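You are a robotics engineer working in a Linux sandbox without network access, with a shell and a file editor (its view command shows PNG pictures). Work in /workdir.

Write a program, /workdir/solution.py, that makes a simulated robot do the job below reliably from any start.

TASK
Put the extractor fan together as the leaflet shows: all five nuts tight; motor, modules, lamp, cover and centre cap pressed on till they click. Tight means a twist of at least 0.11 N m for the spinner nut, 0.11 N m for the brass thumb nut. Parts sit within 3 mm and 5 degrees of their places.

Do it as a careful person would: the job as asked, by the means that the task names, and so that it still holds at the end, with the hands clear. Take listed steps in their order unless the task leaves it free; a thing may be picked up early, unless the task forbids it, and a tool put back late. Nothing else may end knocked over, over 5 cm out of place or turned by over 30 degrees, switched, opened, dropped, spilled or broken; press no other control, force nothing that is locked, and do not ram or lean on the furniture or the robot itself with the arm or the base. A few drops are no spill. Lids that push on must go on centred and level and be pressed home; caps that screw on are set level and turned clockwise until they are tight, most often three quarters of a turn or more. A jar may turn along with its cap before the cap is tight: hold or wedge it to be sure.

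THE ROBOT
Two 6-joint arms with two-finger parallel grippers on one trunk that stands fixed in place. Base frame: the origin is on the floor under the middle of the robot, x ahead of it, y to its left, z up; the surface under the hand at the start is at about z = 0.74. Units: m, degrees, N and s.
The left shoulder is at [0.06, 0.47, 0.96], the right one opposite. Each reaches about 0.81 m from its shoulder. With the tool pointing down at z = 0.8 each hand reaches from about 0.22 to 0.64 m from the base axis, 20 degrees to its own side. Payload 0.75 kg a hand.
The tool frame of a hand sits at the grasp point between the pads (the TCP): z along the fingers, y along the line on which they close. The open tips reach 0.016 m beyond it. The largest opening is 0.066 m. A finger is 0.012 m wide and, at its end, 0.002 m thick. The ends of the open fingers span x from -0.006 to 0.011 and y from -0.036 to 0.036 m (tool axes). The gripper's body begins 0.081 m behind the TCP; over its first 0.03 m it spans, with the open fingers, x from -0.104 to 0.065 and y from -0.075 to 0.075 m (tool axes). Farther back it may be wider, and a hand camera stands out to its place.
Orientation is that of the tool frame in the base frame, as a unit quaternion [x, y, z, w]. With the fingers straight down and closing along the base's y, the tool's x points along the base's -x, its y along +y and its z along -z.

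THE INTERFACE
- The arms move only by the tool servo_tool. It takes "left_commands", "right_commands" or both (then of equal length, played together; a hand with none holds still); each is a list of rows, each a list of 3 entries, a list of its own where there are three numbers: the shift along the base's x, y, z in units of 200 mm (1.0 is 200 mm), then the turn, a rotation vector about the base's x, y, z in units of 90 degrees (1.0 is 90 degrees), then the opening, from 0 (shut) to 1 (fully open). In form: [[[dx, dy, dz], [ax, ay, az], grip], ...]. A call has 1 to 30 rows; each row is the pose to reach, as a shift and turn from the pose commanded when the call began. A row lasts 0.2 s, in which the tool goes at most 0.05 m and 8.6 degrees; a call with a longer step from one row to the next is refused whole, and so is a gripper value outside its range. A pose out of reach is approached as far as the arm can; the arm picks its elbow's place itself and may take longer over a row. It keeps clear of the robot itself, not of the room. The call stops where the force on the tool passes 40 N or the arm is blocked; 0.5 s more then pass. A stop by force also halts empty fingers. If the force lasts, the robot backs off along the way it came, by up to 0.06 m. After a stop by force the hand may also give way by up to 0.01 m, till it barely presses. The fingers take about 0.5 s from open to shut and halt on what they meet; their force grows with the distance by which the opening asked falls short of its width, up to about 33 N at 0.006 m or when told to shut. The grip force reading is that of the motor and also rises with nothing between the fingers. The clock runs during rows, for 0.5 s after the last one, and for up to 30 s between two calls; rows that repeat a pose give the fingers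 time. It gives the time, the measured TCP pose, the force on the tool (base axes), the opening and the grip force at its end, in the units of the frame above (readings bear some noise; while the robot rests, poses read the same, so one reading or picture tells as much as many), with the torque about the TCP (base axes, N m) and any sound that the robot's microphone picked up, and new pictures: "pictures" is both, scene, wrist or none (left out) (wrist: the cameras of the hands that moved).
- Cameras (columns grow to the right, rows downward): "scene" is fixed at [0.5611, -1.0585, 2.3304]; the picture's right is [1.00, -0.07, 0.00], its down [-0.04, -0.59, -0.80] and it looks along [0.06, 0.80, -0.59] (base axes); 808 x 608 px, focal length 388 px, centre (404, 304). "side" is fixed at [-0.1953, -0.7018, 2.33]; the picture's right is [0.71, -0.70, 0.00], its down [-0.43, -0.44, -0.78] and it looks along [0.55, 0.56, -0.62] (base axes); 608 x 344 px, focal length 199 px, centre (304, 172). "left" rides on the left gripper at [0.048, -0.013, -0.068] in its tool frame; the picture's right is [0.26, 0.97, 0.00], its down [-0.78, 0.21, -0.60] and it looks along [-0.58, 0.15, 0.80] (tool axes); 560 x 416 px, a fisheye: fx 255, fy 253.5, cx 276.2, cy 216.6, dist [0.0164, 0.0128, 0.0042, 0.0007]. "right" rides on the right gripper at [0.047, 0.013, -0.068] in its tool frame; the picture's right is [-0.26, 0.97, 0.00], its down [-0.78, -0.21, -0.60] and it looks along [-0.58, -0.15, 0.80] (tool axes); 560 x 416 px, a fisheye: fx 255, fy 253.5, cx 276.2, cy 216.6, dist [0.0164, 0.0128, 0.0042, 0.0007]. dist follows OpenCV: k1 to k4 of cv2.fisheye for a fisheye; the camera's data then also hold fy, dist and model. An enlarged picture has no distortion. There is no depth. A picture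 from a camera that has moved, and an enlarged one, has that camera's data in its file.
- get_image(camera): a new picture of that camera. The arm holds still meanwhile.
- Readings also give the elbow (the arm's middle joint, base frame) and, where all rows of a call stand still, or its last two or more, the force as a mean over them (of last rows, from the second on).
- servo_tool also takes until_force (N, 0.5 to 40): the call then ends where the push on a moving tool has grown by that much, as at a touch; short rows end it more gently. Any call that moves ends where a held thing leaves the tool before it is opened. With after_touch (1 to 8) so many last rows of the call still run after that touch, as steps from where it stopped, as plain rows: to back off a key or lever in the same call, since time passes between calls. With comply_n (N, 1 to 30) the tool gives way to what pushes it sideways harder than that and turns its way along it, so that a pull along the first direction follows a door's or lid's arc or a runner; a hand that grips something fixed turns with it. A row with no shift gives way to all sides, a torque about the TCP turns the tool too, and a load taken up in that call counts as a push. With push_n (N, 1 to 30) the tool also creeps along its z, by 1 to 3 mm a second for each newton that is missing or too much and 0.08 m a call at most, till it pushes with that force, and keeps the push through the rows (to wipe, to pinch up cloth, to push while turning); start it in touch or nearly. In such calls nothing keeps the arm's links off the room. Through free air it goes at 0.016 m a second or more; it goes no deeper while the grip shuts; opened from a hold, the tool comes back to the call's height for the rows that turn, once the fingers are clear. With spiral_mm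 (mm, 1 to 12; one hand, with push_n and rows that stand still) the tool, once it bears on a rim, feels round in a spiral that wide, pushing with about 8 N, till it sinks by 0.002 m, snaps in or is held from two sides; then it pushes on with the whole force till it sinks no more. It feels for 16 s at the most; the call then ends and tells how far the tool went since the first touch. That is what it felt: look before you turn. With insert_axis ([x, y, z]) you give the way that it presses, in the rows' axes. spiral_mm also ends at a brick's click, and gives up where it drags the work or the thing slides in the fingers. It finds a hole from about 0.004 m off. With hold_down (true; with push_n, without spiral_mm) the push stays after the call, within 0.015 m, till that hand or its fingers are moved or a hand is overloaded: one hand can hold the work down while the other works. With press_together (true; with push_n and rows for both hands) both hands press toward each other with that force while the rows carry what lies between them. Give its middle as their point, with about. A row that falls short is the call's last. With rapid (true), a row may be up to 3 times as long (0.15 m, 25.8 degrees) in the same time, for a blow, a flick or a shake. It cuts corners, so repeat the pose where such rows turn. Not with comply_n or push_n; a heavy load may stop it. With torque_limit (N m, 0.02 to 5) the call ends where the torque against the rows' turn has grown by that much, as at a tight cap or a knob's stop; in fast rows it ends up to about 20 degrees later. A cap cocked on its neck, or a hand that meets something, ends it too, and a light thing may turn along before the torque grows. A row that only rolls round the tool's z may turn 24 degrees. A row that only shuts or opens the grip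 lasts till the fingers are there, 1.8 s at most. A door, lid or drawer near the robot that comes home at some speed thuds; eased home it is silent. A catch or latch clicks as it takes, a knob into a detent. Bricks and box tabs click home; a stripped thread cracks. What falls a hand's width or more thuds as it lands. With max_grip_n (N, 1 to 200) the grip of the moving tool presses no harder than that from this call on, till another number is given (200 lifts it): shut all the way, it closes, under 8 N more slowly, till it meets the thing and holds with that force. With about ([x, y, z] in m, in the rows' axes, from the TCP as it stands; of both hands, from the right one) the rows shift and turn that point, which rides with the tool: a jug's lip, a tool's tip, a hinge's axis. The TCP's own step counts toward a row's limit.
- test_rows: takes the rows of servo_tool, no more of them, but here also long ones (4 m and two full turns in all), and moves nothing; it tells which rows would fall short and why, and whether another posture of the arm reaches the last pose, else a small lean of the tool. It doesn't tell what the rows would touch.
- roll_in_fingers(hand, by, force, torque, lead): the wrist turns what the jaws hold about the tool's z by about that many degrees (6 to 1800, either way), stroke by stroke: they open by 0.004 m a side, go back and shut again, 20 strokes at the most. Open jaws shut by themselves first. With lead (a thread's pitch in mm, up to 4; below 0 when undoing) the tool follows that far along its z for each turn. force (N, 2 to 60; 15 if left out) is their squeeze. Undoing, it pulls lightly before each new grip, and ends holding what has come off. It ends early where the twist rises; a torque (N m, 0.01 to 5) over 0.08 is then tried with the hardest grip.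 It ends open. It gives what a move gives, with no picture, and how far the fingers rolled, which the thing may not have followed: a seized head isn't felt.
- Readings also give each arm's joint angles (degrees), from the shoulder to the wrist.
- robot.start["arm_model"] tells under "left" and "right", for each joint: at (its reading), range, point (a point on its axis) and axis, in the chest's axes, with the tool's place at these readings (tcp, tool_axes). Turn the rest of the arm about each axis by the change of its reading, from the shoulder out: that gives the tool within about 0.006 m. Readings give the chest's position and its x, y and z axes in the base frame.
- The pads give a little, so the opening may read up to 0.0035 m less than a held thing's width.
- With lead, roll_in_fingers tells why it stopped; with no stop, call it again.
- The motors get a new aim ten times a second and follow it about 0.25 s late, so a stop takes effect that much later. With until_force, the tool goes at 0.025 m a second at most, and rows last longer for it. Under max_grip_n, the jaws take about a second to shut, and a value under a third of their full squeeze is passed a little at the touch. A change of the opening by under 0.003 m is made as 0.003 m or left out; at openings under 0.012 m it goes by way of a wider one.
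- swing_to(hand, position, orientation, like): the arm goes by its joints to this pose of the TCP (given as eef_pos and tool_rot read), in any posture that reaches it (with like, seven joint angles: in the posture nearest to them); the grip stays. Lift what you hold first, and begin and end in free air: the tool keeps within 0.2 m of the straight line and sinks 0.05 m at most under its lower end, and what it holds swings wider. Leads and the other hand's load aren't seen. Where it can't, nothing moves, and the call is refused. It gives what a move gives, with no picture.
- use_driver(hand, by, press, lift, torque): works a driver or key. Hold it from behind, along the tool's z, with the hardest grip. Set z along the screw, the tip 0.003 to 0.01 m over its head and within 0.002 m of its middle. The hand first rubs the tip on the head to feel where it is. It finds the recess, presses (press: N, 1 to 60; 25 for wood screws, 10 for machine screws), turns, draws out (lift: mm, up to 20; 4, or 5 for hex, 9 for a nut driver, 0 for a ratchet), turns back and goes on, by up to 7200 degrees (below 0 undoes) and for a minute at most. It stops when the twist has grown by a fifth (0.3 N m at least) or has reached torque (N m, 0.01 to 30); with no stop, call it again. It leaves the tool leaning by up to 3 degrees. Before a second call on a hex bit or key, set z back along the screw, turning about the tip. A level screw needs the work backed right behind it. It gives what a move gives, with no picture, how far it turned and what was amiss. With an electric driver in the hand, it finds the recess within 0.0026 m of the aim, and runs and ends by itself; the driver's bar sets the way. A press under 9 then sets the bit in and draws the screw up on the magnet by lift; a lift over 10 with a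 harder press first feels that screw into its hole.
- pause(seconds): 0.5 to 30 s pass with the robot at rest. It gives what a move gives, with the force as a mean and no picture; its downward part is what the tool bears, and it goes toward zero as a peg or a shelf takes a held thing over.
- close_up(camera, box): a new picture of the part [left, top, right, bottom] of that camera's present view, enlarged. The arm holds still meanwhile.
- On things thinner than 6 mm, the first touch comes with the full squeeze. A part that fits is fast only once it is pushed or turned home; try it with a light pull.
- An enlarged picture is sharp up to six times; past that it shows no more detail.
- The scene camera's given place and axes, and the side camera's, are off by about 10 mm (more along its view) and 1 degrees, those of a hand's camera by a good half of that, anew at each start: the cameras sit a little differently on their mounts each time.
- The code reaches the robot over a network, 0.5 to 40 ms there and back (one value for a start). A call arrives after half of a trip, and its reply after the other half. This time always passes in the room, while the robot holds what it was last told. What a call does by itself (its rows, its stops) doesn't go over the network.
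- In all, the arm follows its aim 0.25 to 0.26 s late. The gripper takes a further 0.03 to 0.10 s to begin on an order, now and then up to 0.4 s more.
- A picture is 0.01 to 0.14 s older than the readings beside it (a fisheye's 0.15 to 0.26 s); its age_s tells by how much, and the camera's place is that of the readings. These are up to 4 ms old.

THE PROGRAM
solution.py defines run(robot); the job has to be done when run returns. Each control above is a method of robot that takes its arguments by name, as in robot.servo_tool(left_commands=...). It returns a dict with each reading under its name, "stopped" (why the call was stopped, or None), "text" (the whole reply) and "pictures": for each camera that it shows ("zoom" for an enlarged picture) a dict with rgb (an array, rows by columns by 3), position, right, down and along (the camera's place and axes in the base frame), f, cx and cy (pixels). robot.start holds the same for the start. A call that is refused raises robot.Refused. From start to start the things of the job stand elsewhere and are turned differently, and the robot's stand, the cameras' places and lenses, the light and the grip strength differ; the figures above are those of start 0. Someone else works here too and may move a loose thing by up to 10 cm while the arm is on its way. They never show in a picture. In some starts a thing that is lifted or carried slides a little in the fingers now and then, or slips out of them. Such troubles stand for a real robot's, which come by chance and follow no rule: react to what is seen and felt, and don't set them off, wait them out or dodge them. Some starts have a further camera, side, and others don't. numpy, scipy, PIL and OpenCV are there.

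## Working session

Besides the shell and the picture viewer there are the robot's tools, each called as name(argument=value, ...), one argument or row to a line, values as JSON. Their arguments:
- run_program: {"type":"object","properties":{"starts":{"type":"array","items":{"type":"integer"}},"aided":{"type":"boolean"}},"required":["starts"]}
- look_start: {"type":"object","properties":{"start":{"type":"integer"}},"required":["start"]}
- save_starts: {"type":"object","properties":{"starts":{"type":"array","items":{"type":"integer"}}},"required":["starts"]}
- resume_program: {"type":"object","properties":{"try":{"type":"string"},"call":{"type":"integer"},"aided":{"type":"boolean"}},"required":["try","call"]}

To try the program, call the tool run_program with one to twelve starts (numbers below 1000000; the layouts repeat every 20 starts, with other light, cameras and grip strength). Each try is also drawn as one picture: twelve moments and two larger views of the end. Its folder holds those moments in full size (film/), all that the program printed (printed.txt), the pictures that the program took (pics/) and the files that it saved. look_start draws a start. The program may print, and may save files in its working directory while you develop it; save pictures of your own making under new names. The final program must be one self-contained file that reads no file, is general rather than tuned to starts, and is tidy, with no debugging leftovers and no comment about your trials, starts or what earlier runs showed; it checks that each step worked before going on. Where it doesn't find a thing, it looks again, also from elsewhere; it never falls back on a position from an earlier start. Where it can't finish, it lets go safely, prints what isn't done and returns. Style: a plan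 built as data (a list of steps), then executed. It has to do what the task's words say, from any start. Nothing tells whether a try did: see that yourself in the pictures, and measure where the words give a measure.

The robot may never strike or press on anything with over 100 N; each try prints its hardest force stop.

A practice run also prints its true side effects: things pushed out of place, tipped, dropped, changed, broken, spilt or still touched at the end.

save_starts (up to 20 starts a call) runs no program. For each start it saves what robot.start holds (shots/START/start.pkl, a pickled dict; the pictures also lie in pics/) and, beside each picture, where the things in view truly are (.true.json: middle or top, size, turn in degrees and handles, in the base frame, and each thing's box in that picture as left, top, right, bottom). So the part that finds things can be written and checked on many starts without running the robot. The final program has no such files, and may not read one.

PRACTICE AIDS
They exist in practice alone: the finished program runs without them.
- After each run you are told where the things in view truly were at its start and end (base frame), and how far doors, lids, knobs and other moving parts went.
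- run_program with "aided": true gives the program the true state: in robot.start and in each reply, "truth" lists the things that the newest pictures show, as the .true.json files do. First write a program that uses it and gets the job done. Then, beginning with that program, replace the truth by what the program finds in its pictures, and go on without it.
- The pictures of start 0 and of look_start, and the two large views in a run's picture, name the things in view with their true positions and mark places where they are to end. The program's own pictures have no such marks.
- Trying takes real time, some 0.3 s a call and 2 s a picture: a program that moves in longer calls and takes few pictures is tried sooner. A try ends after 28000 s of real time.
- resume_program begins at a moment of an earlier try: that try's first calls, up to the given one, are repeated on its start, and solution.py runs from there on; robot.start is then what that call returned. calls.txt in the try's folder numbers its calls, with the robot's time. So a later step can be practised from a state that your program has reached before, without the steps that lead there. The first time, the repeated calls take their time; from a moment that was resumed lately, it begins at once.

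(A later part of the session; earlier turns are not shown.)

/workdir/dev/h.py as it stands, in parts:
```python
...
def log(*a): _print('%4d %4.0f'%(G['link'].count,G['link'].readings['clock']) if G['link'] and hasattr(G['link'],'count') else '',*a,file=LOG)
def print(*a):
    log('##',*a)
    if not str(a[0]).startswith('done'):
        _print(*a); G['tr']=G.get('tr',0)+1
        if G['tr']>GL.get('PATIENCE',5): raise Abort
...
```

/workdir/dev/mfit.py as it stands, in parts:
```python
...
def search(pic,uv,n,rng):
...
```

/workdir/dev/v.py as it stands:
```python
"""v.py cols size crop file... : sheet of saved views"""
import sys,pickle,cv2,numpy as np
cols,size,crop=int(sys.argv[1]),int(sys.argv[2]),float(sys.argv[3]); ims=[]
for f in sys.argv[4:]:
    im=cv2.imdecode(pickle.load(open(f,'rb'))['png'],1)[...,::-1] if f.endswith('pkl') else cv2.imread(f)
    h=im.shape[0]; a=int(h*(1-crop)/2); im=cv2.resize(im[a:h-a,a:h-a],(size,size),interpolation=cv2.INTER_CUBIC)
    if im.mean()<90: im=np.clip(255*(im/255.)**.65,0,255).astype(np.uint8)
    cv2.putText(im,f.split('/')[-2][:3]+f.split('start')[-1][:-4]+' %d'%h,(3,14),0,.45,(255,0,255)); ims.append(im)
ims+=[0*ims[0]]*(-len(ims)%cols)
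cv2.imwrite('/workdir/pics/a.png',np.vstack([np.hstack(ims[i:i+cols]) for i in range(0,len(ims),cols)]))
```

View /workdir/pics/a.png

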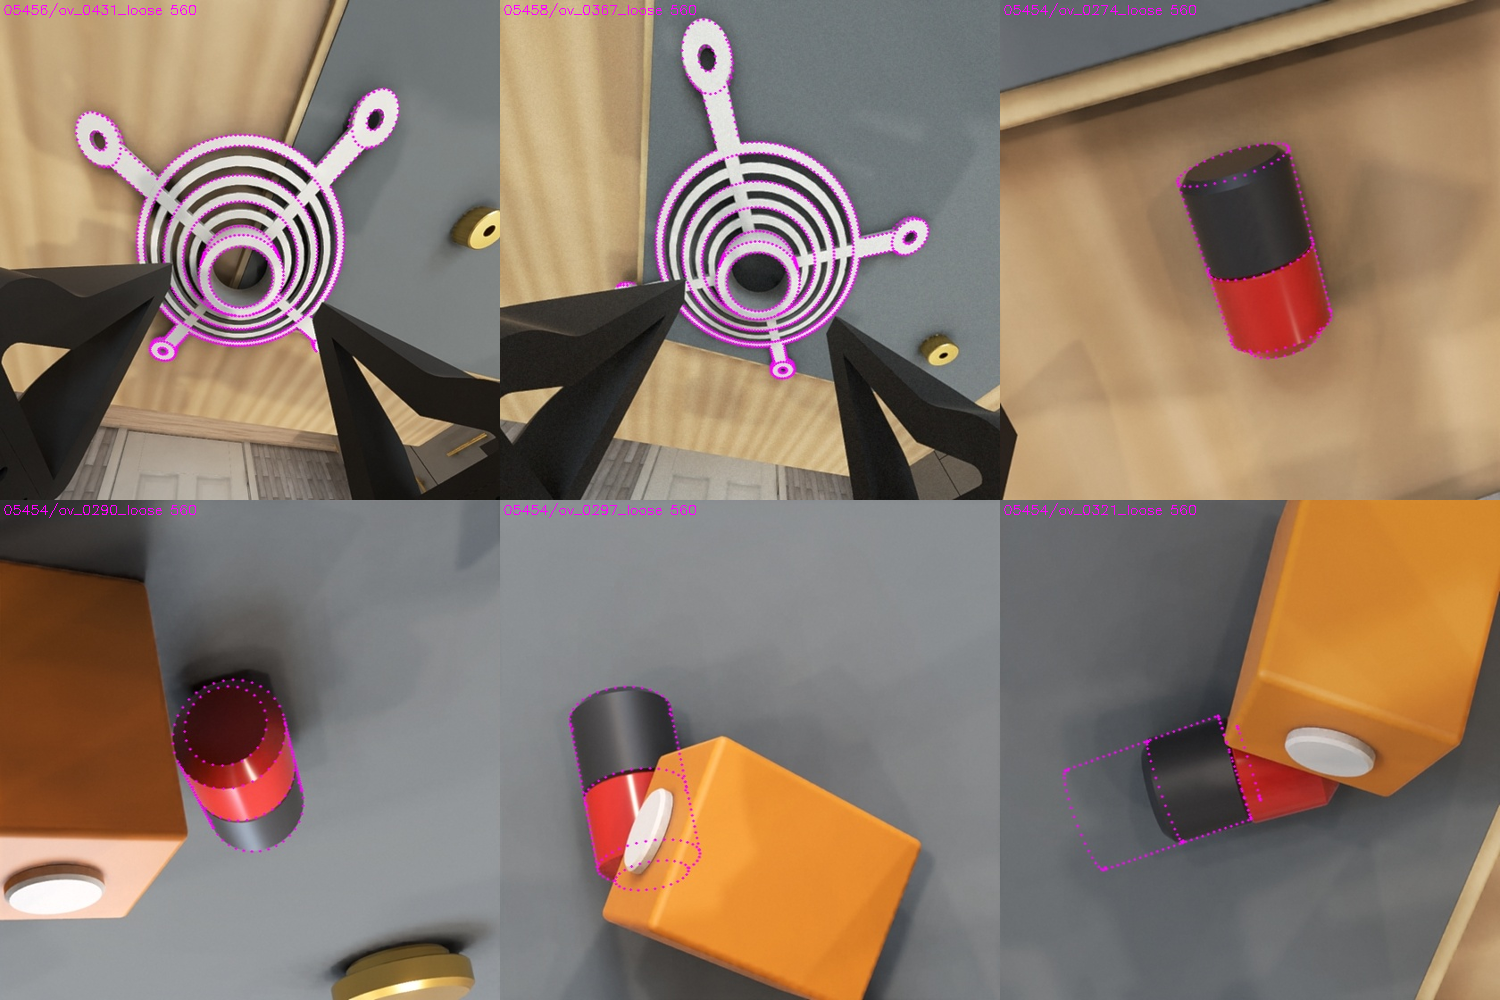

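```bash
cd /workdir; grep -n " part " runs/054_start54/log.txt | head -14 | cut -c1-120; ls runs/054_start54 | grep -v -E "^(ov_|v_|state)" ; cut -c1-250 runs/054_start54/printed.txt | head -12; grep -l "DOUBT" runs/05[234]*/log.txt; grep -h "DOUBT" -A1 runs/05[234]*/log.txt | grep -v "^--" | cut -c1-150 | awk 'NR<=60'
```

```text
49:  71  150   part motor [436.  247.  742.5] L5 h38
50:  71  150   part impeller [315.4 351.9 746.8] L0 h23
51:  71  150   part spinner nut [593.9 185.4 740.8] L0 h-0
52:  71  150   part lamp [ 424.5 -178.3  744.1] L90 h-179
53:  71  150   part humidity sensor [ 386.7 -214.   748.8] L0 h5
54:  71  150   part timer [ 511.8 -480.9  749.3] L90 h108
55:  71  150   part terminal cover [ 579.5 -367.7  749.4] L8 h103
56:  71  150   part grille [575.9 353.3 746.6] L5 h84
57:  71  150   part thumb nut [339.  222.2 747.6] L0 h-0
58:  71  150   part thumb nut [ 321.3 -434.7  747.6] L0 h-0
59:  71  150   part thumb nut [409.5 180.  748.4] L0 h0
60:  71  150   part thumb nut [ 503.9 -277.4  748.8] L0 h0
61:  71  150   part centre cap [ 436.8 -361.3  749.5] L0 h-0
178: 319  538   part lamp [ 363.  -242.1  755.6] L90 h-151
calls.txt
film
film.png
log.txt
pics
printed.txt
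solution.py
lamp: the right hand stopped: stopped in row 5 (right hand): the held thing left the tool; the commanded pose is now the measured one; trying again
lamp: the lamp could not be taken; trying again
lamp: the lamp could not be taken; trying again
lamp: the lamp could not be taken; trying again
lamp: the lamp could not be taken; trying again
lamp: the lamp could not be taken; trying again
lamp: the lamp could not be taken; trying again
lamp: the lamp could not be taken; trying again
ABORT
END 11581.1
runs/054_start50/log.txt
runs/054_start54/log.txt
runs/054_start56/log.txt
runs/054_start57/log.txt
 735 1178   DOUBT thumb nut [ 417.8 -400.   747.5] L0 h0
 735 1178   loose thumb nut 0.06 (other way 0.05) [ 409.3 -386.9  759.1] L90 h-77 moved [-2.7 14.5  5.7]
 297  509   DOUBT lamp [ 347.7 -249.5  755.5] L90 h-151
 297  509   loose lamp 0.15 (other way 0.07) [ 363.1 -243.   754.1] L84 h-150 moved [15.3  6.4 -0.2]
 321  543   DOUBT lamp [ 363.  -242.1  755.6] L90 h-151
 321  543   loose lamp 0.13 (other way 0.07) [ 368.6 -252.4  756.1] L96 h-149 moved [  5.2 -10.6  -0.8]
 369  611   DOUBT lamp [ 354.9 -229.1  749. ] L0 h0
 369  611   loose lamp 0.07 (other way 0.06) [ 361.6 -239.3  746.8] L12 h3 moved [  4.2 -10.6  -2.4]
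 417  684   DOUBT lamp [ 361.8 -242.7  755.9] L90 h-152
 417  684   loose lamp 0.09 (other way 0.10) [ 362.7 -242.5  755.3] L84 h-149 moved [ 0.3 -0.2  0.7]
 466  763   DOUBT lamp [ 363.1 -243.2  758.6] L90 h-151
 466  763   loose lamp 0.10 (other way 0.06) [ 362.6 -243.   754.7] L87 h-150 moved [-0.6  0.1 -3.3]
 514  838   DOUBT lamp [ 351.8 -226.7  749.5] L0 h0
 514  838   loose lamp 0.16 (other way 0.14) [ 350.4 -228.6  749.2] L4 h-1 moved [-1.7 -2.7 -0.3]
 562  905   DOUBT lamp [ 352.7 -226.1  748. ] L0 h0
 562  905   loose lamp 0.06 (other way 0.05) [ 337.1 -236.3  766.8] L93 h174 moved [-14.4   1.7   6.3]
 610  972   DOUBT lamp [ 362.  -240.5  754.4] L90 h-151
 610  972   loose lamp 0.14 (other way 0.06) [ 363.1 -243.1  756.1] L88 h-151 moved [ 1.  -2.6  2. ]
 657 1043   DOUBT lamp [ 361.9 -242.8  755.4] L90 h-152
 657 1043   loose lamp 0.15 (other way 0.07) [ 363.3 -242.8  756. ] L88 h-151 moved [ 1.2 -0.1  0.9]
 705 1110   DOUBT lamp [ 355.9 -227.9  748.3] L0 h-0
 705 1110   loose lamp 0.16 (other way 0.06) [ 362.9 -243.4  754.9] L89 h29 moved [ 1.2 -5.  -5.1]
 753 1177   DOUBT lamp [ 354.5 -226.9  749.2] L7 h-98
 753 1177   loose lamp 0.06 (other way 0.05) [ 345.3 -211.4  756.9] L95 h179 moved [-7.9  3.4 -5.2]
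 801 1247   DOUBT lamp [ 361.5 -242.   755. ] L90 h-151
 801 1247   loose lamp 0.15 (other way 0.07) [ 362.7 -243.1  754.8] L89 h29 moved [ 1.3 -1.1 -0.1]
 849 1316   DOUBT lamp [ 355.1 -227.6  748.6] L0 h0
 849 1316   loose lamp 0.06 (other way 0.03) [ 363.6 -241.1  745.7] L14 h2 moved [  5.8 -12.5  -3.3]
 899 1396   DOUBT lamp [ 363.1 -243.3  758.2] L90 h-151
 899 1396   loose lamp 0.11 (other way 0.06) [ 363.3 -242.9  755. ] L88 h29 moved [ 0.   0.4 -2.7]
 947 1470   DOUBT lamp [ 352.  -226.7  749.5] L0 h-0
 947 1470   loose lamp 0.15 (other way 0.15) [ 347.9 -228.7  749.8] L4 h4 moved [-3.3 -2.6  0.3]
 994 1542   DOUBT lamp [ 353.8 -227.   748.8] L6 h-93
 994 1542   loose lamp 0.29 (other way 0.21) [ 363.1 -243.4  757.3] L89 h-152 moved [ 5.  -6.  -3.2]
1042 1617   DOUBT lamp [ 362.  -241.4  755.5] L90 h-152
1042 1617   loose lamp 0.15 (other way 0.06) [ 362.8 -243.2  755.3] L89 h29 moved [ 0.8 -1.8  0. ]
1090 1687   DOUBT lamp [ 362.1 -242.8  755.4] L90 h-152
1090 1687   loose lamp 0.14 (other way 0.06) [ 362.9 -242.8  756.1] L89 h-151 moved [ 0.7 -0.1  1. ]
1138 1755   DOUBT lamp [ 355.8 -228.3  748.1] L0 h-0
1138 1755   loose lamp 0.15 (other way 0.06) [ 363.  -243.   754.4] L85 h30 moved [ 1.1 -4.4 -4.5]
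1185 1821   DOUBT lamp [ 361.7 -242.3  756. ] L90 h-152
1185 1821   loose lamp 0.10 (other way 0.09) [ 362.7 -242.3  755.3] L84 h-148 moved [ 0.3 -0.5  0.7]
1233 1890   DOUBT lamp [ 361.9 -242.8  755.4] L90 h-151
1233 1890   loose lamp 0.15 (other way 0.06) [ 362.9 -243.1  754.7] L88 h-151 moved [ 1.  -0.3 -0.4]
1281 1961   DOUBT lamp [ 361.8 -242.9  755.3] L90 h-151
1281 1961   loose lamp 0.14 (other way 0.15) [ 362.8 -243.2  755.6] L89 h29 moved [ 0.9 -0.4  0.5]
1340 2049   DOUBT lamp [ 354.4 -229.1  748.6] L0 h0
1340 2049   loose lamp 0.15 (other way 0.06) [ 362.9 -243.5  755.1] L89 h29 moved [ 2.8 -3.8 -5.3]
1386 2110   DOUBT lamp [ 356.3 -225.3  747.8] L0 h-0
1386 2110   loose lamp 0.07 (other way 0.05) [ 349.7 -244.2  756.5] L92 h-17 moved [-3.  -7.4 -3.7]
1432 2177   DOUBT lamp [ 360.8 -242.2  754.8] L90 h-152
1432 2177   loose lamp 0.14 (other way 0.06) [ 363.3 -243.5  754.9] L90 h-152 moved [ 2.6 -1.3  0. ]
1478 2245   DOUBT lamp [ 362.3 -241.9  755. ] L90 h-151
1478 2245   loose lamp 0.17 (other way 0.14) [ 349.3 -229.2  753.2] L2 h-1 moved [-7.3  1.9 10.2]
1524 2313   DOUBT lamp [ 363.4 -242.7  755.7] L90 h-151
1524 2313   loose lamp 0.15 (other way 0.07) [ 363.1 -243.2  755.3] L89 h-151 moved [-0.3 -0.4 -0.1]
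1570 2380   DOUBT lamp [ 362.1 -243.8  755.2] L90 h-151
1570 2380   loose lamp 0.15 (other way 0.07) [ 362.7 -243.   755.9] L89 h29 moved [0.5 0.8 0.9]
1616 2445   DOUBT lamp [ 362.  -240.9  754.8] L90 h-151
1616 2445   loose lamp 0.15 (other way 0.06) [ 362.8 -243.3  755.4] L89 h-151 moved [ 0.9 -2.4  0.8]
```

```bash
cd /workdir; sed -n 1,135p src/s5_motion.py
```

```text
# ------------------------------------------------------------------------------ free movement

class Terrain:
    """A height map of the things on the table and of the robot's own deck."""

    CORNER, CELL, CELLS = np.array([100.0, -860.0]), 2.0, (440, 860)

    def __init__(self, things):
        heights = np.full(self.CELLS, TABLE, np.float32)
        heights[:int((DECK_FRONT - self.CORNER[0]) / self.CELL)] = DECK_TOP
        for shape, pose in things:
            points = apply(pose, shape.skin)
            gapless = np.full(self.CELLS, TABLE, np.float32)
            np.maximum.at(gapless, self._cells(points), points[:, 2])
            size = int(np.ceil(shape.spacing / self.CELL)) | 1
            heights = np.maximum(heights, cv2.morphologyEx(gapless, cv2.MORPH_CLOSE, np.ones((size, size))))
        self.heights = heights
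        self.near = cv2.dilate(heights, cv2.getStructuringElement(cv2.MORPH_ELLIPSE, (3, 3)))
        self.far = cv2.dilate(heights, cv2.getStructuringElement(cv2.MORPH_ELLIPSE, (13, 13)))

    def _cells(self, points):
        cells = ((points[..., :2] - self.CORNER) / self.CELL).astype(int)
        return np.clip(cells[..., 0], 0, self.CELLS[0] - 1), np.clip(cells[..., 1], 0, self.CELLS[1] - 1)

    def height(self, points):
        return self.heights[self._cells(points)]

    def level_spots(self, points, radius):
        """Which points have nothing but level table or mat within radius."""
        kernel = cv2.getStructuringElement(cv2.MORPH_ELLIPSE, (int(2 * radius / self.CELL) | 1,) * 2)
        high, low = (filter_(self.heights, kernel)[self._cells(points)] for filter_ in (cv2.dilate, cv2.erode))
        return (high - low < 1.5) & (high < TABLE + BOARD_THICKNESS + 0.6)

    def gap(self, poses, points, wide=False):
        """For each pose, how far its lowest point stays above what is under or close beside it."""
        points = apply(poses, points)
        return (points[..., 2] - (self.far if wide else self.near)[self._cells(points)]).min(-1)

    def room(self, poses, opening, wide=False):
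        """For each tool pose, the gap under the hand."""
        fingers, body = hand_points(round(opening))
        return np.minimum(self.gap(poses, fingers, wide), self.gap(poses, body, True) - 4)


@lru_cache(maxsize=None)
def hand_points(opening):
    """Points on the fingers and on the rest of the hand, in the tool frame."""
    fingers, body = Shape(5.0), Shape(19.0)
    for side in (-1, 1):
        fingers.block(finger_wedge(opening, side))
        body.box((-12, 12), side * (opening / 2 + np.array([12, 26])), (-81, -40))
    body.box((35, 62), (-30, 30), (-81, -66))
    body.box((-100, 62), (-72, 72), (-111, -81))
    wrist = Shape(45.0)
    wrist.box((-85, 70), (-60, 60), (-250, -111))
    return np.unique(fingers.skin.round(1), axis=0), np.unique(np.r_[body.skin, wrist.skin].round(1), axis=0)


def route(arm, goal, terrain, margin=14.0):
    """The lowest way to a tool pose that goes up, across and down clear of the terrain, as joint angles."""
    start = arm.tool()
    for level in min(start[2, 3], goal[2, 3]) + np.arange(0, 320, 12):
        above = [move(z=max(0, level - pose[2, 3])) @ pose for pose in (start, goal)]
        first, last = arm.solve(np.array(above))
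        samples = np.linspace(first, last, int(np.abs(last - first).max() / (1.5 * DEG)) + 2)
        poses = arm.tool(samples)
        gaps = terrain.room(poses, max(arm.grip, arm.width()), wide=True)
        if arm.load:
            part, held = arm.load
            gaps = np.minimum(gaps, terrain.gap(poses @ held, part.kind.hull, wide=True))
        if gaps.min() < margin or np.isinf(strain(last)):
            continue
        pace = np.maximum(length(np.diff(poses[:, :3, 3], axis=0)) / 36,
                          length(to_vector(inverse(poses[:-1]) @ poses[1:])[:, 3:]) / (6.5 * DEG))
        legs = [np.linspace(first, last, int(pace.max() * len(pace)) + 2)[1:]]
        if above[0][2, 3] > start[2, 3] + 1:
            legs.insert(0, np.r_[arm.straight(start, above[0], 22), [first]])
        if above[1][2, 3] > goal[2, 3] + 1:
            legs.append(np.r_[[last], arm.straight(above[1], goal, 22)])
        return np.concatenate(legs)
    return None


def travel(arm, goal, terrain):
    path = route(arm, goal, terrain)
    if path is None:
        raise Trouble(f"the {arm.name} hand has no free way")
    arm.follow(path)


def effort(arm, poses):
    """The cost of going to each of the tool poses: an awkward posture and a long way both count."""
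    joints = arm.solve(poses)
    return strain(joints) + np.abs(joints - arm.joints()) @ [0.2, 0.2, 0.2, 0.2, 0.2, 0.12]


def viewpoints(arm, point, distance, bearings, slants, rolls):
    """Tool poses that show a point clear of the fingers, from the given bearings and slants off the vertical."""
    sight = move(*arm.mount()[:3, 3]) @ turn("y", -15 * DEG) @ turn("x", -4 * DEG * arm.side)
    bearing, slant, roll = lattice(bearings, slants, rolls).T
    eyes = move(*point) @ turn("z", bearing) @ turn("y", slant) @ turn("z", roll - bearing) @ move(z=distance)
    return eyes @ DOWN @ inverse(sight)


def go_to_best(arm, poses, costs, terrain, margin=14.0):
    """Travels to the cheapest of the tool poses that is free and can be reached."""
    costs = costs + effort(arm, poses)
    order = np.argsort(costs)[:np.isfinite(costs).sum()]
    for batch in np.array_split(order, len(order) // 60 + 1):
        for index in batch[terrain.room(poses[batch], max(arm.grip, arm.width()), wide=True) > margin][:4]:
            if route(arm, poses[index], terrain) is not None:
                return travel(arm, poses[index], terrain)
    raise Trouble(f"the {arm.name} hand cannot get there")


def go_to_view(arm, terrain, point, distance, bearing=0.0, slant=20.0, roll=None):
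    """Takes the camera to a distance from a point, near a bearing off the shoulder's, a slant and a roll (degrees)."""
    home = np.arctan2(*(arm.shoulder[:3, 3] - point)[1::-1])
    bearings, slants = np.arange(-45, 46, 15), np.arange(-15, 31, 5)
    rolls = np.arange(-180, 180, 30) if roll is None else roll + np.arange(-45, 46, 15)
    poses = viewpoints(arm, point, distance, home + (bearing + bearings) * DEG, (slant + slants) * DEG,
                       home + np.pi + rolls * DEG)
    costs = np.square(lattice(bearings, slants, 0 * rolls if roll is None else rolls - roll) / [30, 15, 40]).sum(1)
    go_to_best(arm, poses, costs, terrain)


def park(arm, terrain):
    poses = arm.shoulder @ move(220, -30 * arm.side, 30) @ turn("z", np.arange(-90, 91, 30) * DEG) @ DOWN
    if length(arm.tool()[:3, 3] - poses[0, :3, 3]) > 60:
        go_to_best(arm, poses, 0.0, terrain)


# -------------------------------------------------------------------------------- calibration

ERROR_SPREAD = np.r_[[1.5 * DEG] * 6, [4.0] * 3, [0.15 * DEG] * 3, [6.0] * 3, [0.6 * DEG] * 3]
```

```bash
cd /workdir; for s in 43 44 45 46 47 50 52 53 57; do echo "--- $s: $(cut -c1-130 runs/054_start$s/printed.txt | tr '\n' '|')"; done; grep -n "out of reach" -B12 -A3 runs/054_start57/log.txt | cut -c1-260 | head -80
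```

```text
--- 43: thumb nut: the thumb nut slid over the thread, so it is the wrong way up; trying again|END 1252.0|
--- 44: END 1428.9|
--- 45: END 1175.5|
--- 46: END 1244.6|
--- 47: END 1203.3|
--- 50: thumb nut: the thumb nut slid over the thread, so it is the wrong way up; trying again|thumb nut: the thumb nut slid over the thread, so it is the wrong way up; trying again|thumb nut: the thumb nut slid over the thread, so it is the wrong way up; trying again|END 1498.7|
--- 52: terminal cover: the terminal cover did not go in; trying again|terminal cover: the terminal cover is not in its place; trying again|END 1380.6|
--- 53: END 1205.7|
--- 57: thumb nut: the left hand stopped: out of reach; trying again|thumb nut: the left hand stopped: out of reach; trying again|thumb nut: the left hand stopped: out of reach; trying again|END 1257.2|
249- 457  678   loose thumb nut 0.00 (other way 0.00) [ 488.2 -285.6  751.2] L2 h0 moved [11.9 -7.9  3.3]
250- 459  684   scores thumb 0.71
251- 459  684   part thumb nut [ 445.3 -198.1  748.1] L0 h0
252- 459  684   hold right pitch 10 lean 10 w 20.0 relay [223.  -20.  740.3] L0 h126 1.3s
253- 461  688   loose thumb nut 0.67 (other way 0.38) [ 444.8 -198.7  749. ] L0 h0 moved [-0.5 -0.6  0.9]
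254- 461  688   hold right pitch 10 lean 10 w 20.0 relay [223.  -20.  740.3] L0 h126 1.8s
255- 466  696    settle True [ 0.8  0.2 -0.5] F 4.2 n 4
256- 467  697   grab miss [ 1.7 -0.  -0.3] w 18.9
257- 475  710    descend [-0.1 -0.6  0.8] F 12.0/9.4 n 6
258- 477  713   hold left pitch 0 lean 0 w 20.0  0.1s
259- 481  727   loose thumb nut 0.67 (other way 0.38) [221.6 -19.9 740.2] L0 h-0 moved [-1.5 -0.4 -0.1]
260- 481  727   hold left pitch 0 lean 0 w 20.0  0.1s
261: 482  729    TEXT ['left_joint angles: [71.9, 45.4, 0.0, 74.5, 0.4, 60.6, -93.6]', "left hand out of reach, approached as far as the arm can: row 3 (row 3: the arm would meet the robot's body; short by 0.008 m and 0.0 degrees)", 'right_joint angles: [8.4, 
262: 483  730 ## thumb nut: the left hand stopped: out of reach; trying again
263- 485  732   hold left pitch 0 lean 0 w 20.0  0.1s
264- 487  736   loose thumb nut 0.68 (other way 0.38) [221.3 -20.  739.7] L0 h0 moved [-0.2 -0.1 -0.5]
265- 487  736   hold left pitch 0 lean 0 w 20.0  0.1s
266: 488  738    TEXT ['left_joint angles: [71.8, 44.2, 0.0, 74.6, 0.4, 61.8, -129.6]', "left hand out of reach, approached as far as the arm can: row 3 (row 3: the arm would meet the robot's body; short by 0.012 m and 0.0 degrees)", 'right_joint angles: [8.4,
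267: 489  738 ## thumb nut: the left hand stopped: out of reach; trying again
268- 491  741   hold left pitch 0 lean 0 w 20.0  0.2s
269- 493  744   loose thumb nut 0.69 (other way 0.38) [221.8 -19.9 739.9] L0 h0 moved [0.4 0.1 0.2]
270- 493  744   hold left pitch 0 lean 0 w 20.0  0.3s
271: 494  746    TEXT ['left_joint angles: [71.9, 43.9, 0.0, 74.7, 0.4, 61.5, -129.5]', "left hand out of reach, approached as far as the arm can: row 3 (row 3: the arm would meet the robot's body; short by 0.012 m and 0.0 degrees)", 'right_joint angles: [8.3,
272: 495  746 ## thumb nut: the left hand stopped: out of reach; trying again
273- 497  749   hold left pitch 0 lean 0 w 20.0  0.3s
274- 499  752   loose thumb nut 0.68 (other way 0.37) [221.7 -19.9 740.1] L0 h-0 moved [-0.1 -0.   0.1]
275- 499  752   hold left pitch 0 lean 0 w 20.0  0.6s
```

```bash
cd /workdir; awk '/== 13/{p=1} /== 14/{p=0} p' runs/054_start52/log.txt | cut -c1-200
```

```text
 337  523 == 13 press the cover on (real 763 s, cpu 65)
 337  523   hold right pitch 0 lean 5 w 42.0  0.0s
 339  526   loose terminal cover 0.80 (other way 0.00) [ 326.  -308.   748.9] L0 h169 moved [1.  0.1 0.8]
 339  526   hold right pitch 0 lean 0 w 42.0  0.0s
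 343  531    settle True [-0.1  0.3 -1. ] F 5.9 n 3
 344  532   grab miss [ 0.3  0.4 -0.5] w 41.0
 346  537   housing 0.48 [-0.1  0.9  0.1] [ 0.  -0.   0.1]
 346  537   held 0.67 [ 0.2 -0.  36.3] L0.2 slid [-0.4  0.  -0.2] [ 0.1  0.1 -0.3] w 41.0
 350  542    settle True [-0.3 -0.6 -1.7] F 3.4 n 3
 353  545    descend [-0.9 -1.1 -8.4] F 12.0/10.6 n 3
 354  562    spiral ['the right tool went since the first touch: [0.0013, -0.0034, -0.0038]']
 357  564    descend [-2.7  1.1 -4.4] F 12.0/10.6 n 2
 358  581    spiral ['the right tool went since the first touch: [-0.0001, -0.0005, 0.0]']
 364  587    descend [-3.2  0.2 -4.5] F 12.5/10.6 n 5
 364  587   inserted [ 0.  -3.2  4.5] L4 h0
 375  597   press False F 32.4 moved [-0.1  0.5 -0.7]
 375  597 ## terminal cover: the terminal cover did not go in; trying again
 378  601   housing 0.50 [ 2.1 -2.2  0. ] [-0.  -0.  -2.2]
 378  601   held 0.71 [ 2.  -1.1 35. ] L5.1 slid [ 0.4 -0.4 -1.2] [2.3 4.3 0.3] w 41.4
 385  609    settle True [ 0.3 -0.3  0.3] F 5.1 n 6
 388  612    descend [-0.6 -0.6 -7.4] F 11.3/10.4 n 3
 389  629    spiral ['the right tool went since the first touch: [-0.0015, -0.0002, -0.004]']
 393  632    descend [ 0.8 -1.  -3.3] F 14.5/10.4 n 3
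 394  649    spiral ['the right tool went since the first touch: [0.0, 0.0008, -0.0004]']
 398  653    descend [ 0.3 -1.8 -2.9] F 12.3/10.4 n 3
 398  653   inserted [1.8 0.5 2.9] L1 h1
 410  664   press False F 32.1 moved [ 0.4 -0.8 -0.6]
 414  668   housing 0.55 [-1.2  1.6 -0. ] [-0.   0.   0.6]
 414  668   seated 0.48 [-0.   0.3  2.8] L4 h-0
 420  675    descend [ 0.1  0.8 -4.7] F 12.5/10.1 n 4
 428  683   press False F 32.6 moved [ 0.6 -0.  -0.1]
 430  685   housing 0.60 [-0.2  0.2  0. ] [ 0.  -0.   0.4]
 430  685   seated 0.48 [-0.1  1.   7. ] L0 h0
 430  685 ## terminal cover: the terminal cover is not in its place; trying again
 432  687   hold right pitch 0 lean 0 w 42.0  0.0s
 434  689   loose terminal cover 0.62 (other way 0.00) [336.5 -95.2 755.8] L4 h84 moved [-2.9  1.4 -1.2]
 434  689   hold right pitch 0 lean 4 w 42.0  0.0s
 437  693    settle True [-0.8  0.  -0.7] F 2.3 n 2
 438  695   grab miss [-0.5  0.  -0.2] w 41.8
 440  697   housing 0.48 [0.6 0.  0. ] [0.  0.  0.1]
 440  697   held 0.69 [ 0.9 -1.6 37.5] L3.6 slid [-0.  -0.6  1.3] [ 3.1 -1.8 -0. ] w 41.8
 444  703    settle True [-0.4 -0.4 -1.7] F 5.6 n 3
 446  704    descend [-1.  -1.1 -8.2] F 11.1/10.9 n 2
 447  721    spiral ['the right tool went since the first touch: [0.0019, -0.0035, -0.0036]']
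 451  725    descend [-3.6  1.  -4.7] F 11.4/10.9 n 3
 452  742    spiral ['the right tool went since the first touch: [-0.0076, -0.0005, -0.0044]']
 453  743   inserted [-1.1  3.2  0.2] L2 h-1
 468  757    > servo_tool snap 
 468  757   press True F 25.6 moved [-0.2 -1.4 -1.2]
 471  761 ## done: press the cover on
```

```bash
cd /workdir; sed -n 275,283p runs/054_start57/log.txt | cut -c1-200; grep -n "DECK" src/*.py | cut -c1-200; rm -f pics/a.png; python3 dev/v.py 2 700 1 runs/054_start52/ov_0346_held.jpg runs/054_start52/ov_0378_held.jpg runs/054_start52/ov_0440_held.jpg runs/054_start52/ov_0430_seated.jpg; for r in runs/05[234]_*; do echo -n "${r:5}: "; awk '/== 13/{p=1} /== 14/{p=0} p' $r/log.txt | grep -E "held|descend|inserted|housing|press [TF]" | cut -c10-90 | sed 's/  */ /g; s/slid.*//; s/\] \[.*/]/' | head -6| tr '\n' '|' | cut -c1-260; echo; done
```

```text
 499  752   hold left pitch 0 lean 0 w 20.0  0.6s
 502  756    settle True [-0.8 -0.  -0.6] F 4.2 n 2
 503  758   grab miss [-0.5  1.2 -0.1] w 18.0
 506  769   housing 0.59 [ 0.5 -0.9  0.1] [-0.  0.  0.]
 506  769   held 0.70 [ 0.2 -0.1 20.2] L0.4 slid [-0.8 -0.1  0.2] [0.2 0.4 0. ] w 18.0
 509  772    settle True [ 0.3  0.4 -2.5] F 4.3 n 2
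 514  777    descend [-0.5 -0.  -7.9] F 9.6/9.5 n 5
 515  786    > servo_tool  stopped in row 3 (left hand): it sank and bears again, or is held from two sides; the commanded pose is now the measured one
 515  786    spiral ['the left tool went since the first touch: [0.0012, -0.0011, -0.006]', 'stopped in row 3 (left hand): it sank and bears again, or is held from two sides; the commanded pose is now
src/s1_geometry.py:21:DECK_FRONT, DECK_TOP = 178.0, 830.0
src/s5_motion.py:10:        heights[:int((DECK_FRONT - self.CORNER[0]) / self.CELL)] = DECK_TOP
src/s8_fitter.py:76:            crowding += np.square(np.clip(DECK_FRONT + 76 - points[..., 0], 0, None) / 8) * (points[..., 2] < DECK_TOP - 50)
052_start20:  housing 0.48 [-0.3 0.2 -0. ]| held 0.70 [ 0.9 0. 38.1] L0.1 | descend [ 0.1 -0.3 -1.2] F 12.2/10.3 n 8| inserted [0.4 0.1 1.2] L0 h-0| press True F 18.4 moved [-0.5 -0.6 -1.3]|

052_start22:  housing 0.68 [0. 0.7 0. ]| held 0.69 [ 1.9 1.3 36.7] L2.8 | descend [ 0.1 -0.4 -1.8] F 10.0/9.5 n 6| inserted [ 0.1 -0.4 1.8] L0 h0| press True F 20.3 moved [ 0. -0.6 -1.3]|

052_start24:  housing 0.57 [0.6 0.8 0. ]| held 0.72 [-5.1 -0.2 40.1] L19.6 | descend [-1.1 -1.3 -1.8] F 11.1/11.0 n 7| inserted [-1. 1.5 1.8] L0 h-0| press True F 19.1 moved [-0.2 -1. -1. ]|

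052_start28:  housing 0.56 [ 0.4 0.2 -0.1]| held 0.71 [-0.8 0.4 34. ] L2.2 | descend [-1.1 -1.5 -0.1] F 11.0/9.5 n 13| inserted [-1.9 0.2 0.1] L1 h0| press True F 13.7 moved [-0.5 -0.6 -1.8]|

052_start30: 
052_start31:  housing 0.51 [ 0. -0.1 0. ]| held 0.69 [ 7.3 0.5 39. ] L10.0 | descend [-0.7 -0.6 -1.1] F 12.0/10.1 n 7| inserted [-0.5 0.7 1.1] L0 h0| press True F 19.4 moved [-0.6 -0.3 -1.3]|

052_start34:  housing 0.49 [ 0.8 0.8 -0. ]| held 0.65 [ 6.4 0.2 32.9] L9.9 | descend [-0.5 -1.1 -1. ] F 11.8/9.5 n 7| inserted [-1.2 0.4 1. ] L0 h0| press True F 16.6 moved [-0.4 -0.7 -1.1]|

052_start35: 
053_start21:  housing 0.65 [-0.2 -0. -0. ]| held 0.74 [ 2.2 -0. 36.7] L0.2 | descend [-0.5 -0.5 -1.3] F 13.4/10.5 n 7| inserted [ 0.5 -0.5 1.3] L0 h-0| press True F 15.2 moved [-0.1 -0.3 -1. ]|

053_start23:  housing 0.45 [-0.8 -0.1 -0. ]| held 0.57 [ 6.9 0.1 36.4] L10.0 | descend [-0.2 -0.2 -1.3] F 10.8/10.1 n 5| inserted [ 0.2 -0.2 1.3] L0 h0| press True F 18.1 moved [-0.5 -0.5 -1.3]|

053_start25:  housing 0.48 [-0.2 0.1 -0. ]| held 0.70 [ 0.2 0.4 36.6] L0.8 | descend [-1.2 -1.6 -8.3] F 13.4/11.0 n 4| inserted [0.8 2.3 4.2] L2 h-0| press False F 32.5 moved [ 0.2 -0.2 -0.9]| housing 0.38 [ 0.9 -0.4 0. ]|

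053_start26:  housing 0.46 [-0.3 -0.1 -0. ]| held 0.67 [ 1.5 0.1 35.6] L0.4 | descend [-1.9 -0.7 -7.7] F 12.7/10.7 n 3| inserted [-0.9 -2.5 3.9] L2 h0| housing 0.50 [ 0.6 -0.7 0. ]| held 0.71 [ 3.8 -0.6 34.8] L6.1 |

053_start27:  housing 0.54 [ 0.2 -0.2 -0. ]| held 0.68 [ 6.7 -0. 36.3] L10.1 | descend [ 0. -0.7 -1.3] F 12.7/10.9 n 7| inserted [-0.7 -0.2 1.3] L0 h-0| press True F 16.7 moved [-0.2 -0.5 -1.1]|

053_start29:  housing 0.62 [-0.2 -0.2 0. ]| held 0.68 [ 6. 0.7 34.8] L9.8 | descend [-0. -0.6 -8.4] F 13.0/11.2 n 3| > servo_tool stopped in row 3 (right hand): it sank and bears again, or is h| spiral ['the right tool went since the first touch: [-0.0022, -0.0062, -0.007|

053_start32:  housing 0.68 [-0.4 0.1 0. ]| held 0.73 [ 0.6 0. 36.8] L0.2 | descend [-0.1 -0.6 -1.5] F 10.1/10.0 n 5| inserted [-0.6 -0.3 1.5] L0 h0| press True F 20.1 moved [ 0.1 -0.6 -1. ]|

053_start33:  housing 0.45 [ 0.7 -0.8 -0. ]| held 0.71 [ 1.1 0.1 36.7] L0.3 | descend [ 0.4 -0.3 -8.2] F 11.4/10.6 n 3| inserted [0.7 2.5 3.5] L1 h1| press False F 32.0 moved [-0. -0.5 -1.6]| housing 0.52 [-0.2 0.8 -0. ]|

053_start36: 
053_start37:  descend [ 1.6 0.2 -1.2] F 18.6/10.5 n 3| descend [ 0.7 -0.1 -1.4] F 11.5/10.6 n 3| descend [-0.3 1.2 -1. ] F 11.3/10.2 n 3| descend [ 0.7 0.3 -0.8] F 13.7/10.9 n 4| descend [ 0.1 -0.7 -0.8] F 12.0/10.5 n 3| descend [ 0.5 0.6 -0.7] F 11.0/9.7 n 3|

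053_start38:  housing 0.49 [0.2 0.2 0. ]| held 0.55 [ 0.4 -0.5 36.7] L0.9 | descend [-0.2 -0.2 -8.3] F 11.0/10.4 n 2| > servo_tool snap stopped in row 3 (right hand): it sank and bears again, or | spiral ['the right tool went since the first touch: [-0.0012, 0.0, -0.0098]'

053_start39:  housing 0.55 [ 0. -0.3 -0. ]| held 0.72 [ 0.7 -0.2 36.7] L0.5 | descend [-0.1 -0.7 -8.2] F 13.0/10.2 n 3| > servo_tool stopped in row 3 (right hand): it sank and bears again, or is h| spiral ['the right tool went since the first touch: [-0.002, -0.0055, -0.00

054_start43:  housing 0.56 [ 0.3 -0.6 0. ]| held 0.70 [ 0.6 -0. 36.7] L0.2 | descend [-0.2 -0.1 -1.5] F 10.8/10.2 n 8| inserted [ 0.1 -0.2 1.5] L0 h0| press True F 14.9 moved [ 0.1 0.2 -1.5]|

054_start44:  housing 0.59 [0.8 1. 0. ]| held 0.71 [-3.5 -0. 35.2] L17.5 | descend [-1.4 -1.8 -8.4] F 11.2/9.5 n 6| > servo_tool stopped in row 3 (right hand): it sank and bears again, or is h| spiral ['the right tool went since the first touch: [-0.0033, -0.0036, -0.006| 

054_start45:  housing 0.57 [-0.2 0.7 0. ]| held 0.67 [ 0.1 0. 36.9] L0.3 | descend [-0.7 -0.3 -1.3] F 11.9/10.3 n 7| inserted [ 0.4 -0.7 1.3] L0 h0| press True F 17.3 moved [-0.3 -0.4 -1. ]|

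054_start46:  housing 0.64 [-0.2 0.6 -0. ]| held 0.74 [ 1. 0.3 36.9] L0.3 | descend [-1. -1.2 -8.6] F 14.2/11.6 n 3| > servo_tool stopped in row 3 (right hand): it sank and bears again, or is h| spiral ['the right tool went since the first touch: [-0.0015, -0.0055, -0.007|

054_start47:  housing 0.44 [ 1.3 -1.2 0. ]| held 0.70 [-0.1 -0.8 35.7] L2.5 | descend [ 0.5 0. -7.8] F 11.0/10.0 n 3| > servo_tool stopped in row 3 (right hand): it sank and bears again, or is h| spiral ['the right tool went since the first touch: [0.0, 0.0009, -0.0049]', 

054_start50:  housing 0.64 [0. 0.5 0. ]| held 0.66 [ 6.4 0.1 36.4] L9.8 | descend [ 0.4 -0.3 -1.5] F 11.2/10.3 n 6| inserted [-0.2 -0.5 1.5] L0 h0| press True F 19.7 moved [ 0.1 -0.5 -1.4]|

054_start52:  housing 0.48 [-0.1 0.9 0.1]| held 0.67 [ 0.2 -0. 36.3] L0.2 | descend [-0.9 -1.1 -8.4] F 12.0/10.6 n 3| descend [-2.7 1.1 -4.4] F 12.0/10.6 n 2| descend [-3.2 0.2 -4.5] F 12.5/10.6 n 5| inserted [ 0. -3.2 4.5] L4 h0|

054_start53:  housing 0.44 [ 0.2 0.7 -0. ]| held 0.67 [ 1.2 0. 35.5] L0.3 | descend [-0.3 -0.4 -8. ] F 10.8/9.7 n 2| > servo_tool stopped in row 3 (right hand): it sank and bears again, or is h| spiral ['the right tool went since the first touch: [0.002, -0.0001, -0.0037]|

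054_start54: 
054_start56:  housing 0.68 [-0.2 0.1 0. ]| held 0.73 [ 1. -0.1 35.6] L0.5 | descend [-0.2 -0.5 -1.5] F 11.3/10.8 n 7| inserted [ 0.4 -0.2 1.5] L0 h0| press True F 19.7 moved [ 0.5 -0.7 -1. ]|

054_start57:  housing 0.49 [-0.4 -0.1 -0. ]| held 0.71 [ 1.9 0.2 35.9] L0.1 | descend [-0.6 -0.7 -1.6] F 10.8/9.8 n 6| inserted [0.9 0.1 1.6] L0 h0| press True F 17.5 moved [-0.3 -0.6 -1.3]|

054_start58:  housing 0.53 [ 0.1 -0.3 0. ]| held 0.66 [ 0.7 -0.3 36.8] L0.7 | descend [ 0.1 -0.1 -1.4] F 11.4/10.7 n 7| inserted [0. 0.1 1.4] L0 h0| press True F 13.9 moved [-0.3 -0. -1. ]|
```

View /workdir/pics/a.png

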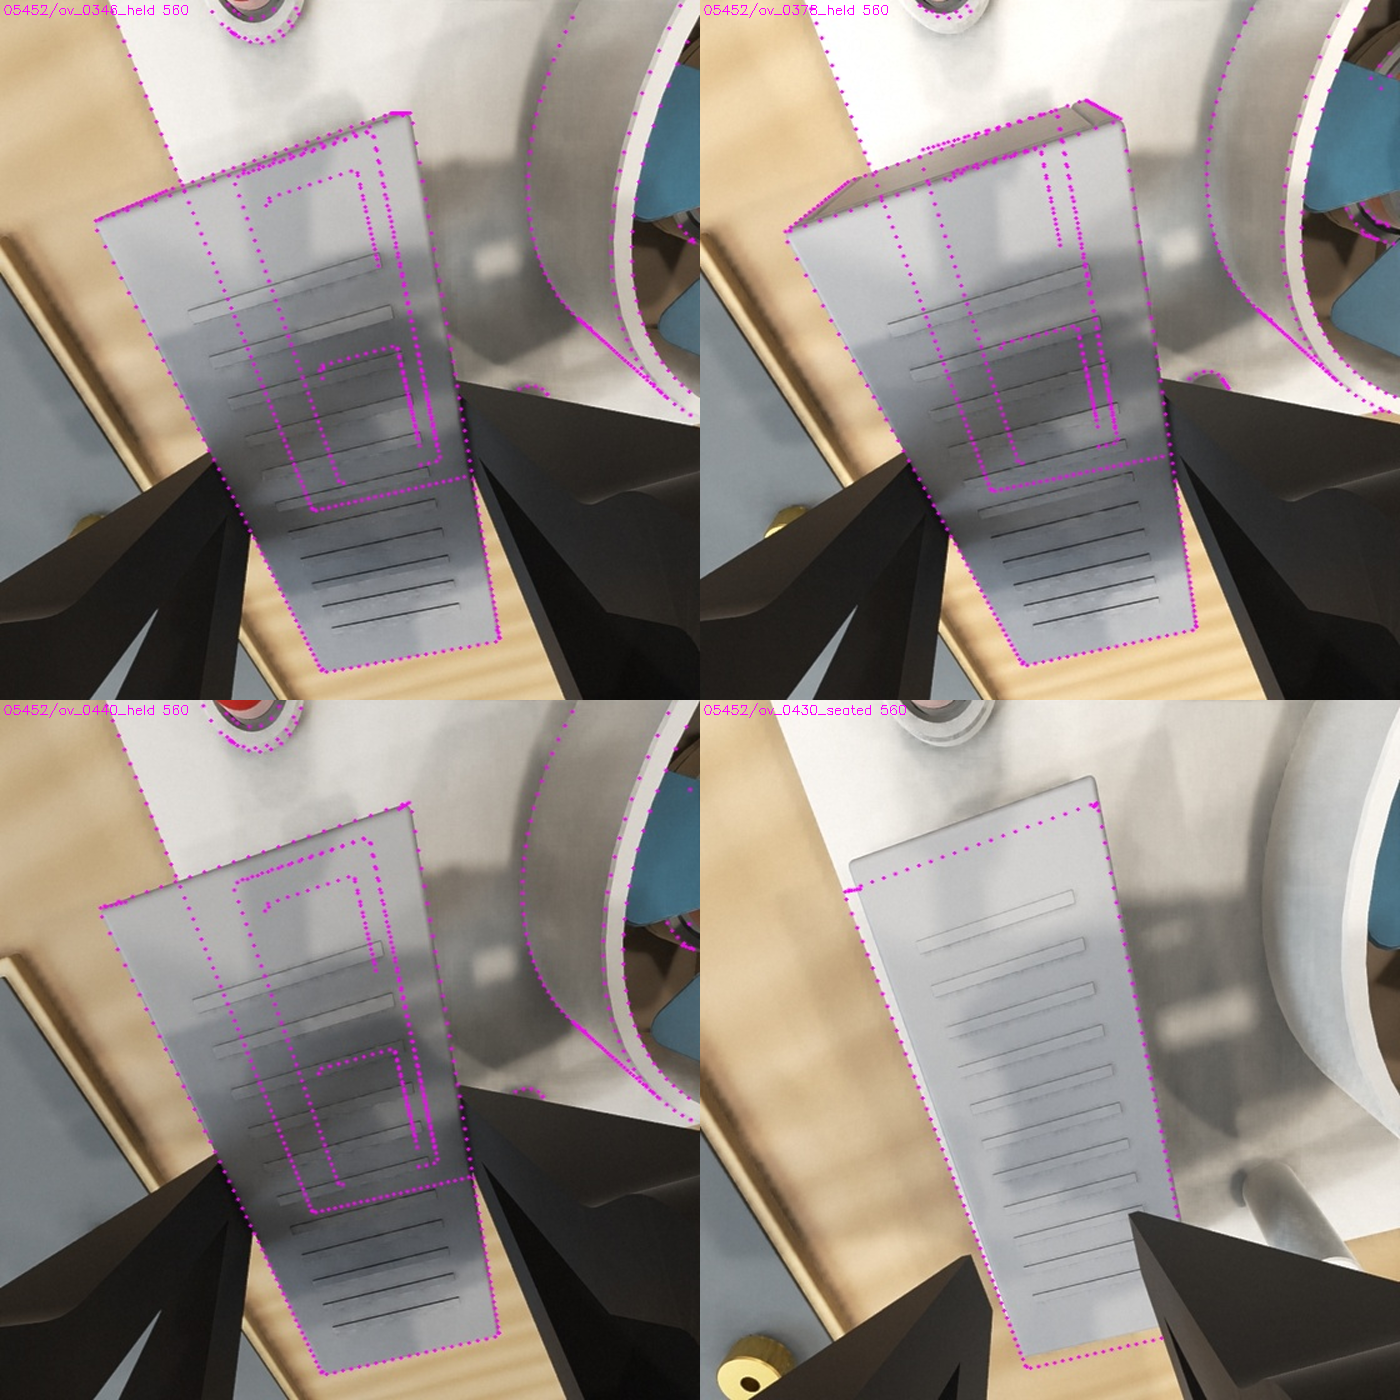

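```bash
cd /workdir; for s in 56 58; do awk '/== 7 /{p=1} /== 8 /{p=0} p' runs/054_start$s/log.txt | cut -c1-190; done; python3 - <<'E'
import glob,re
n=0
for f in sorted(glob.glob('/workdir/runs/0[45]*/log.txt')):
    t=open(f).read()
    for b in re.split(r'\n(?=.* == \d+ )',t):
        if re.search(r'== \d+ press',b) and '## done' in b:
            n+=1
            c=len(re.findall(r'> \w+ .*(snap|click)',b))
            if c!=1: print(f,b.split('\n')[0][:60],c)
print(n)
E
grep -n "def cover_shape" -A12 src/s2_models.py
```

```text
  92  182 == 7 press the motor in (real 368 s, cpu 47)
  92  182   hold left pitch 0 lean 6 w 40.0  0.4s
  95  192   loose motor 0.52 (other way 0.11) [463.  304.7 748.8] L0 h-0 moved [-4.1  0.4  6.8]
  95  192   hold left pitch 0 lean 0 w 40.0  0.3s
  97  195   loose motor 0.52 (other way 0.12) [463.1 304.6 748.8] L0 h-0 moved [ 0.1 -0.1  0.1]
  97  195   hold left pitch 0 lean 0 w 40.0  0.5s
 101  200    settle True [ 0.2  0.4 -1.1] F 4.9 n 3
 102  202   grab miss [ 0.2  0.1 -1. ] w 39.1
 103  204    > servo_tool  stopped in row 7 (left hand): the held thing left the tool; the commanded pose is now the measured one
 104  205 ## motor: the left hand stopped: stopped in row 7 (left hand): the held thing left the tool; the commanded pose is now the measured one; trying again
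 108  209   scores motor 0.48
 110  212   scores motor 0.48
 112  216   scores motor 0.48
 114  220   scores motor 0.61
 114  220   part motor [466.8 307.7 742.6] L0 h-0
 114  220   hold left pitch 0 lean 0 w 40.0  0.2s
 116  223   DOUBT motor [466.8 307.7 742.6] L0 h-0
 116  223   loose motor 0.31 (other way 0.11) [467.6 304.4 748.5] L6 h-1 moved [ 0.2 -1.8  5.8]
 118  228   scores motor 0.33
 120  230   scores motor 0.36
 122  234   scores motor 0.36
 124  237   scores motor 0.36
 126  242   scores motor 0.36
 128  246   scores motor 0.36
 130  251   scores motor 0.36
 132  255   scores motor 0.44
 134  258   scores motor 0.44
 136  261   scores motor 0.44
 136  261   part motor [465.8 306.8 748.9] L0 h0
 136  261   hold left pitch 0 lean 0 w 40.0  0.1s
 138  266   loose motor 0.52 (other way 0.12) [466.  307.2 748.8] L0 h-0 moved [ 0.2  0.5 -0. ]
 138  266   hold left pitch 0 lean 0 w 40.0  0.2s
 141  270    settle True [0.2 0.5 0.1] F 3.8 n 2
 142  272   grab miss [0.1 0.3 0.3] w 39.0
 144  277   housing 0.60 [-1.  -0.3  0.3] [ 0.  -0.1 -0.1]
 144  277   held 0.60 [ 0.9 -0.3 30.6] L0.2 slid [-0.1 -0.2 -0.1] [ 0.2 -0.1 -0. ] w 39.0
 152  284    settle True [ 0.1  0.3 -0.3] F 0.3 n 7
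 162  294    descend [-0.3  0.6 -0.1] F 10.9/9.5 n 10
 162  294   inserted [ 0.6 -0.2  1.8] L0 h0
 166  297    > servo_tool snap 
 166  297   press True F 21.4 moved [-0.1  0.4 -1.2]
 169  300 ## done: press the motor in
  79  165 == 7 press the motor in (real 331 s, cpu 42)
  79  165   hold left pitch 28 lean 16 w 40.0 relay [291.  140.  738.8] L0 h-96 5.1s
  81  174   loose motor 0.54 (other way 0.18) [573.  245.8 748.5] L28 h-14 moved [-1.   0.8  1.1]
  81  174   hold left pitch 28 lean 17 w 40.0 relay [351.  160.  738.8] L0 h-96 4.3s
  86  184    settle True [-0.2 -1.1 -0.3] F 1.5 n 4
  87  185   grab miss [-0.1 -0.5  0. ] w 39.2
  94  197    descend [-0.9  1.3 -0.9] F 10.1/8.7 n 5
  96  200   hold left pitch 0 lean 0 w 40.0  0.3s
  98  203   loose motor 0.58 (other way 0.18) [351.1 158.7 739.3] L0 h0 moved [-0.8  0.   0.5]
  98  203   hold left pitch 0 lean 0 w 40.0  0.1s
 101  208    settle True [ 0.8 -0.7 -0.5] F 3.8 n 2
 102  209   grab miss [ 0.  -1.6 -0. ] w 38.9
 103  212    > servo_tool  stopped in row 6 (left hand): the held thing left the tool; the commanded pose is now the measured one
 104  212 ## motor: the left hand stopped: stopped in row 6 (left hand): the held thing left the tool; the commanded pose is now the measured one; trying again
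 108  220   scores motor 0.60
 108  220   part motor [347.8 170.  739. ] L0 h-0
 108  220   hold left pitch 0 lean 0 w 40.0  0.1s
 110  223   loose motor 0.56 (other way 0.14) [348.3 170.  739.6] L0 h-0 moved [ 0.5 -0.   0.7]
 110  223   hold left pitch 0 lean 0 w 40.0  0.2s
 115  230    settle True [ 0.4  0.4 -0.8] F 5.7 n 4
 116  231   grab miss [-0.   0.4 -0.8] w 38.9
 118  235   housing 0.61 [-0.1 -0.2 -0.3] [ 0.   0.  -0.1]
 118  235   held 0.61 [ 1.4  0.1 31.3] L0.1 slid [-0.1  0.1 -0.5] [-0.   0.1  0. ] w 38.9
 122  239    settle True [ 0.3  0.4 -1.2] F 2.2 n 3
 132  248    descend [-0.6  0.8  0.1] F 13.4/9.5 n 10
 132  248   inserted [ 0.8 -0.7  1.6] L0 h-0
 134  250    > servo_tool snap 
 134  250   press True F 18.3 moved [-0.4  0.6 -1.1]
 137  254 ## done: press the motor in
195
191:def cover_shape():
192-    shape = Shape(2.0)
193-    shape.box((-21, 21), (-49.5, 49.5), (0, 35.7), edged=True)
194-    return shape
195-
196-
197-def impeller_shape():
198-    shape = turned_shape([(17, 0), (17, 24)], 3.35, [(3.35, 24), (3.35, 0)])
199-    for angle in around(5):
200-        blade = turn("z", angle) @ move(z=9.2) @ turn("x", 23.5 * DEG)
201-        for side in (-1, 1):
202-            shape.line(*apply(blade, np.array([[17, 7.4 * side, 0], [38, 13.3 * side, 0]])))
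203-        shape.line(*apply(blade, np.array([[44.1, -8, 0], [44.1, 8, 0]])))
```

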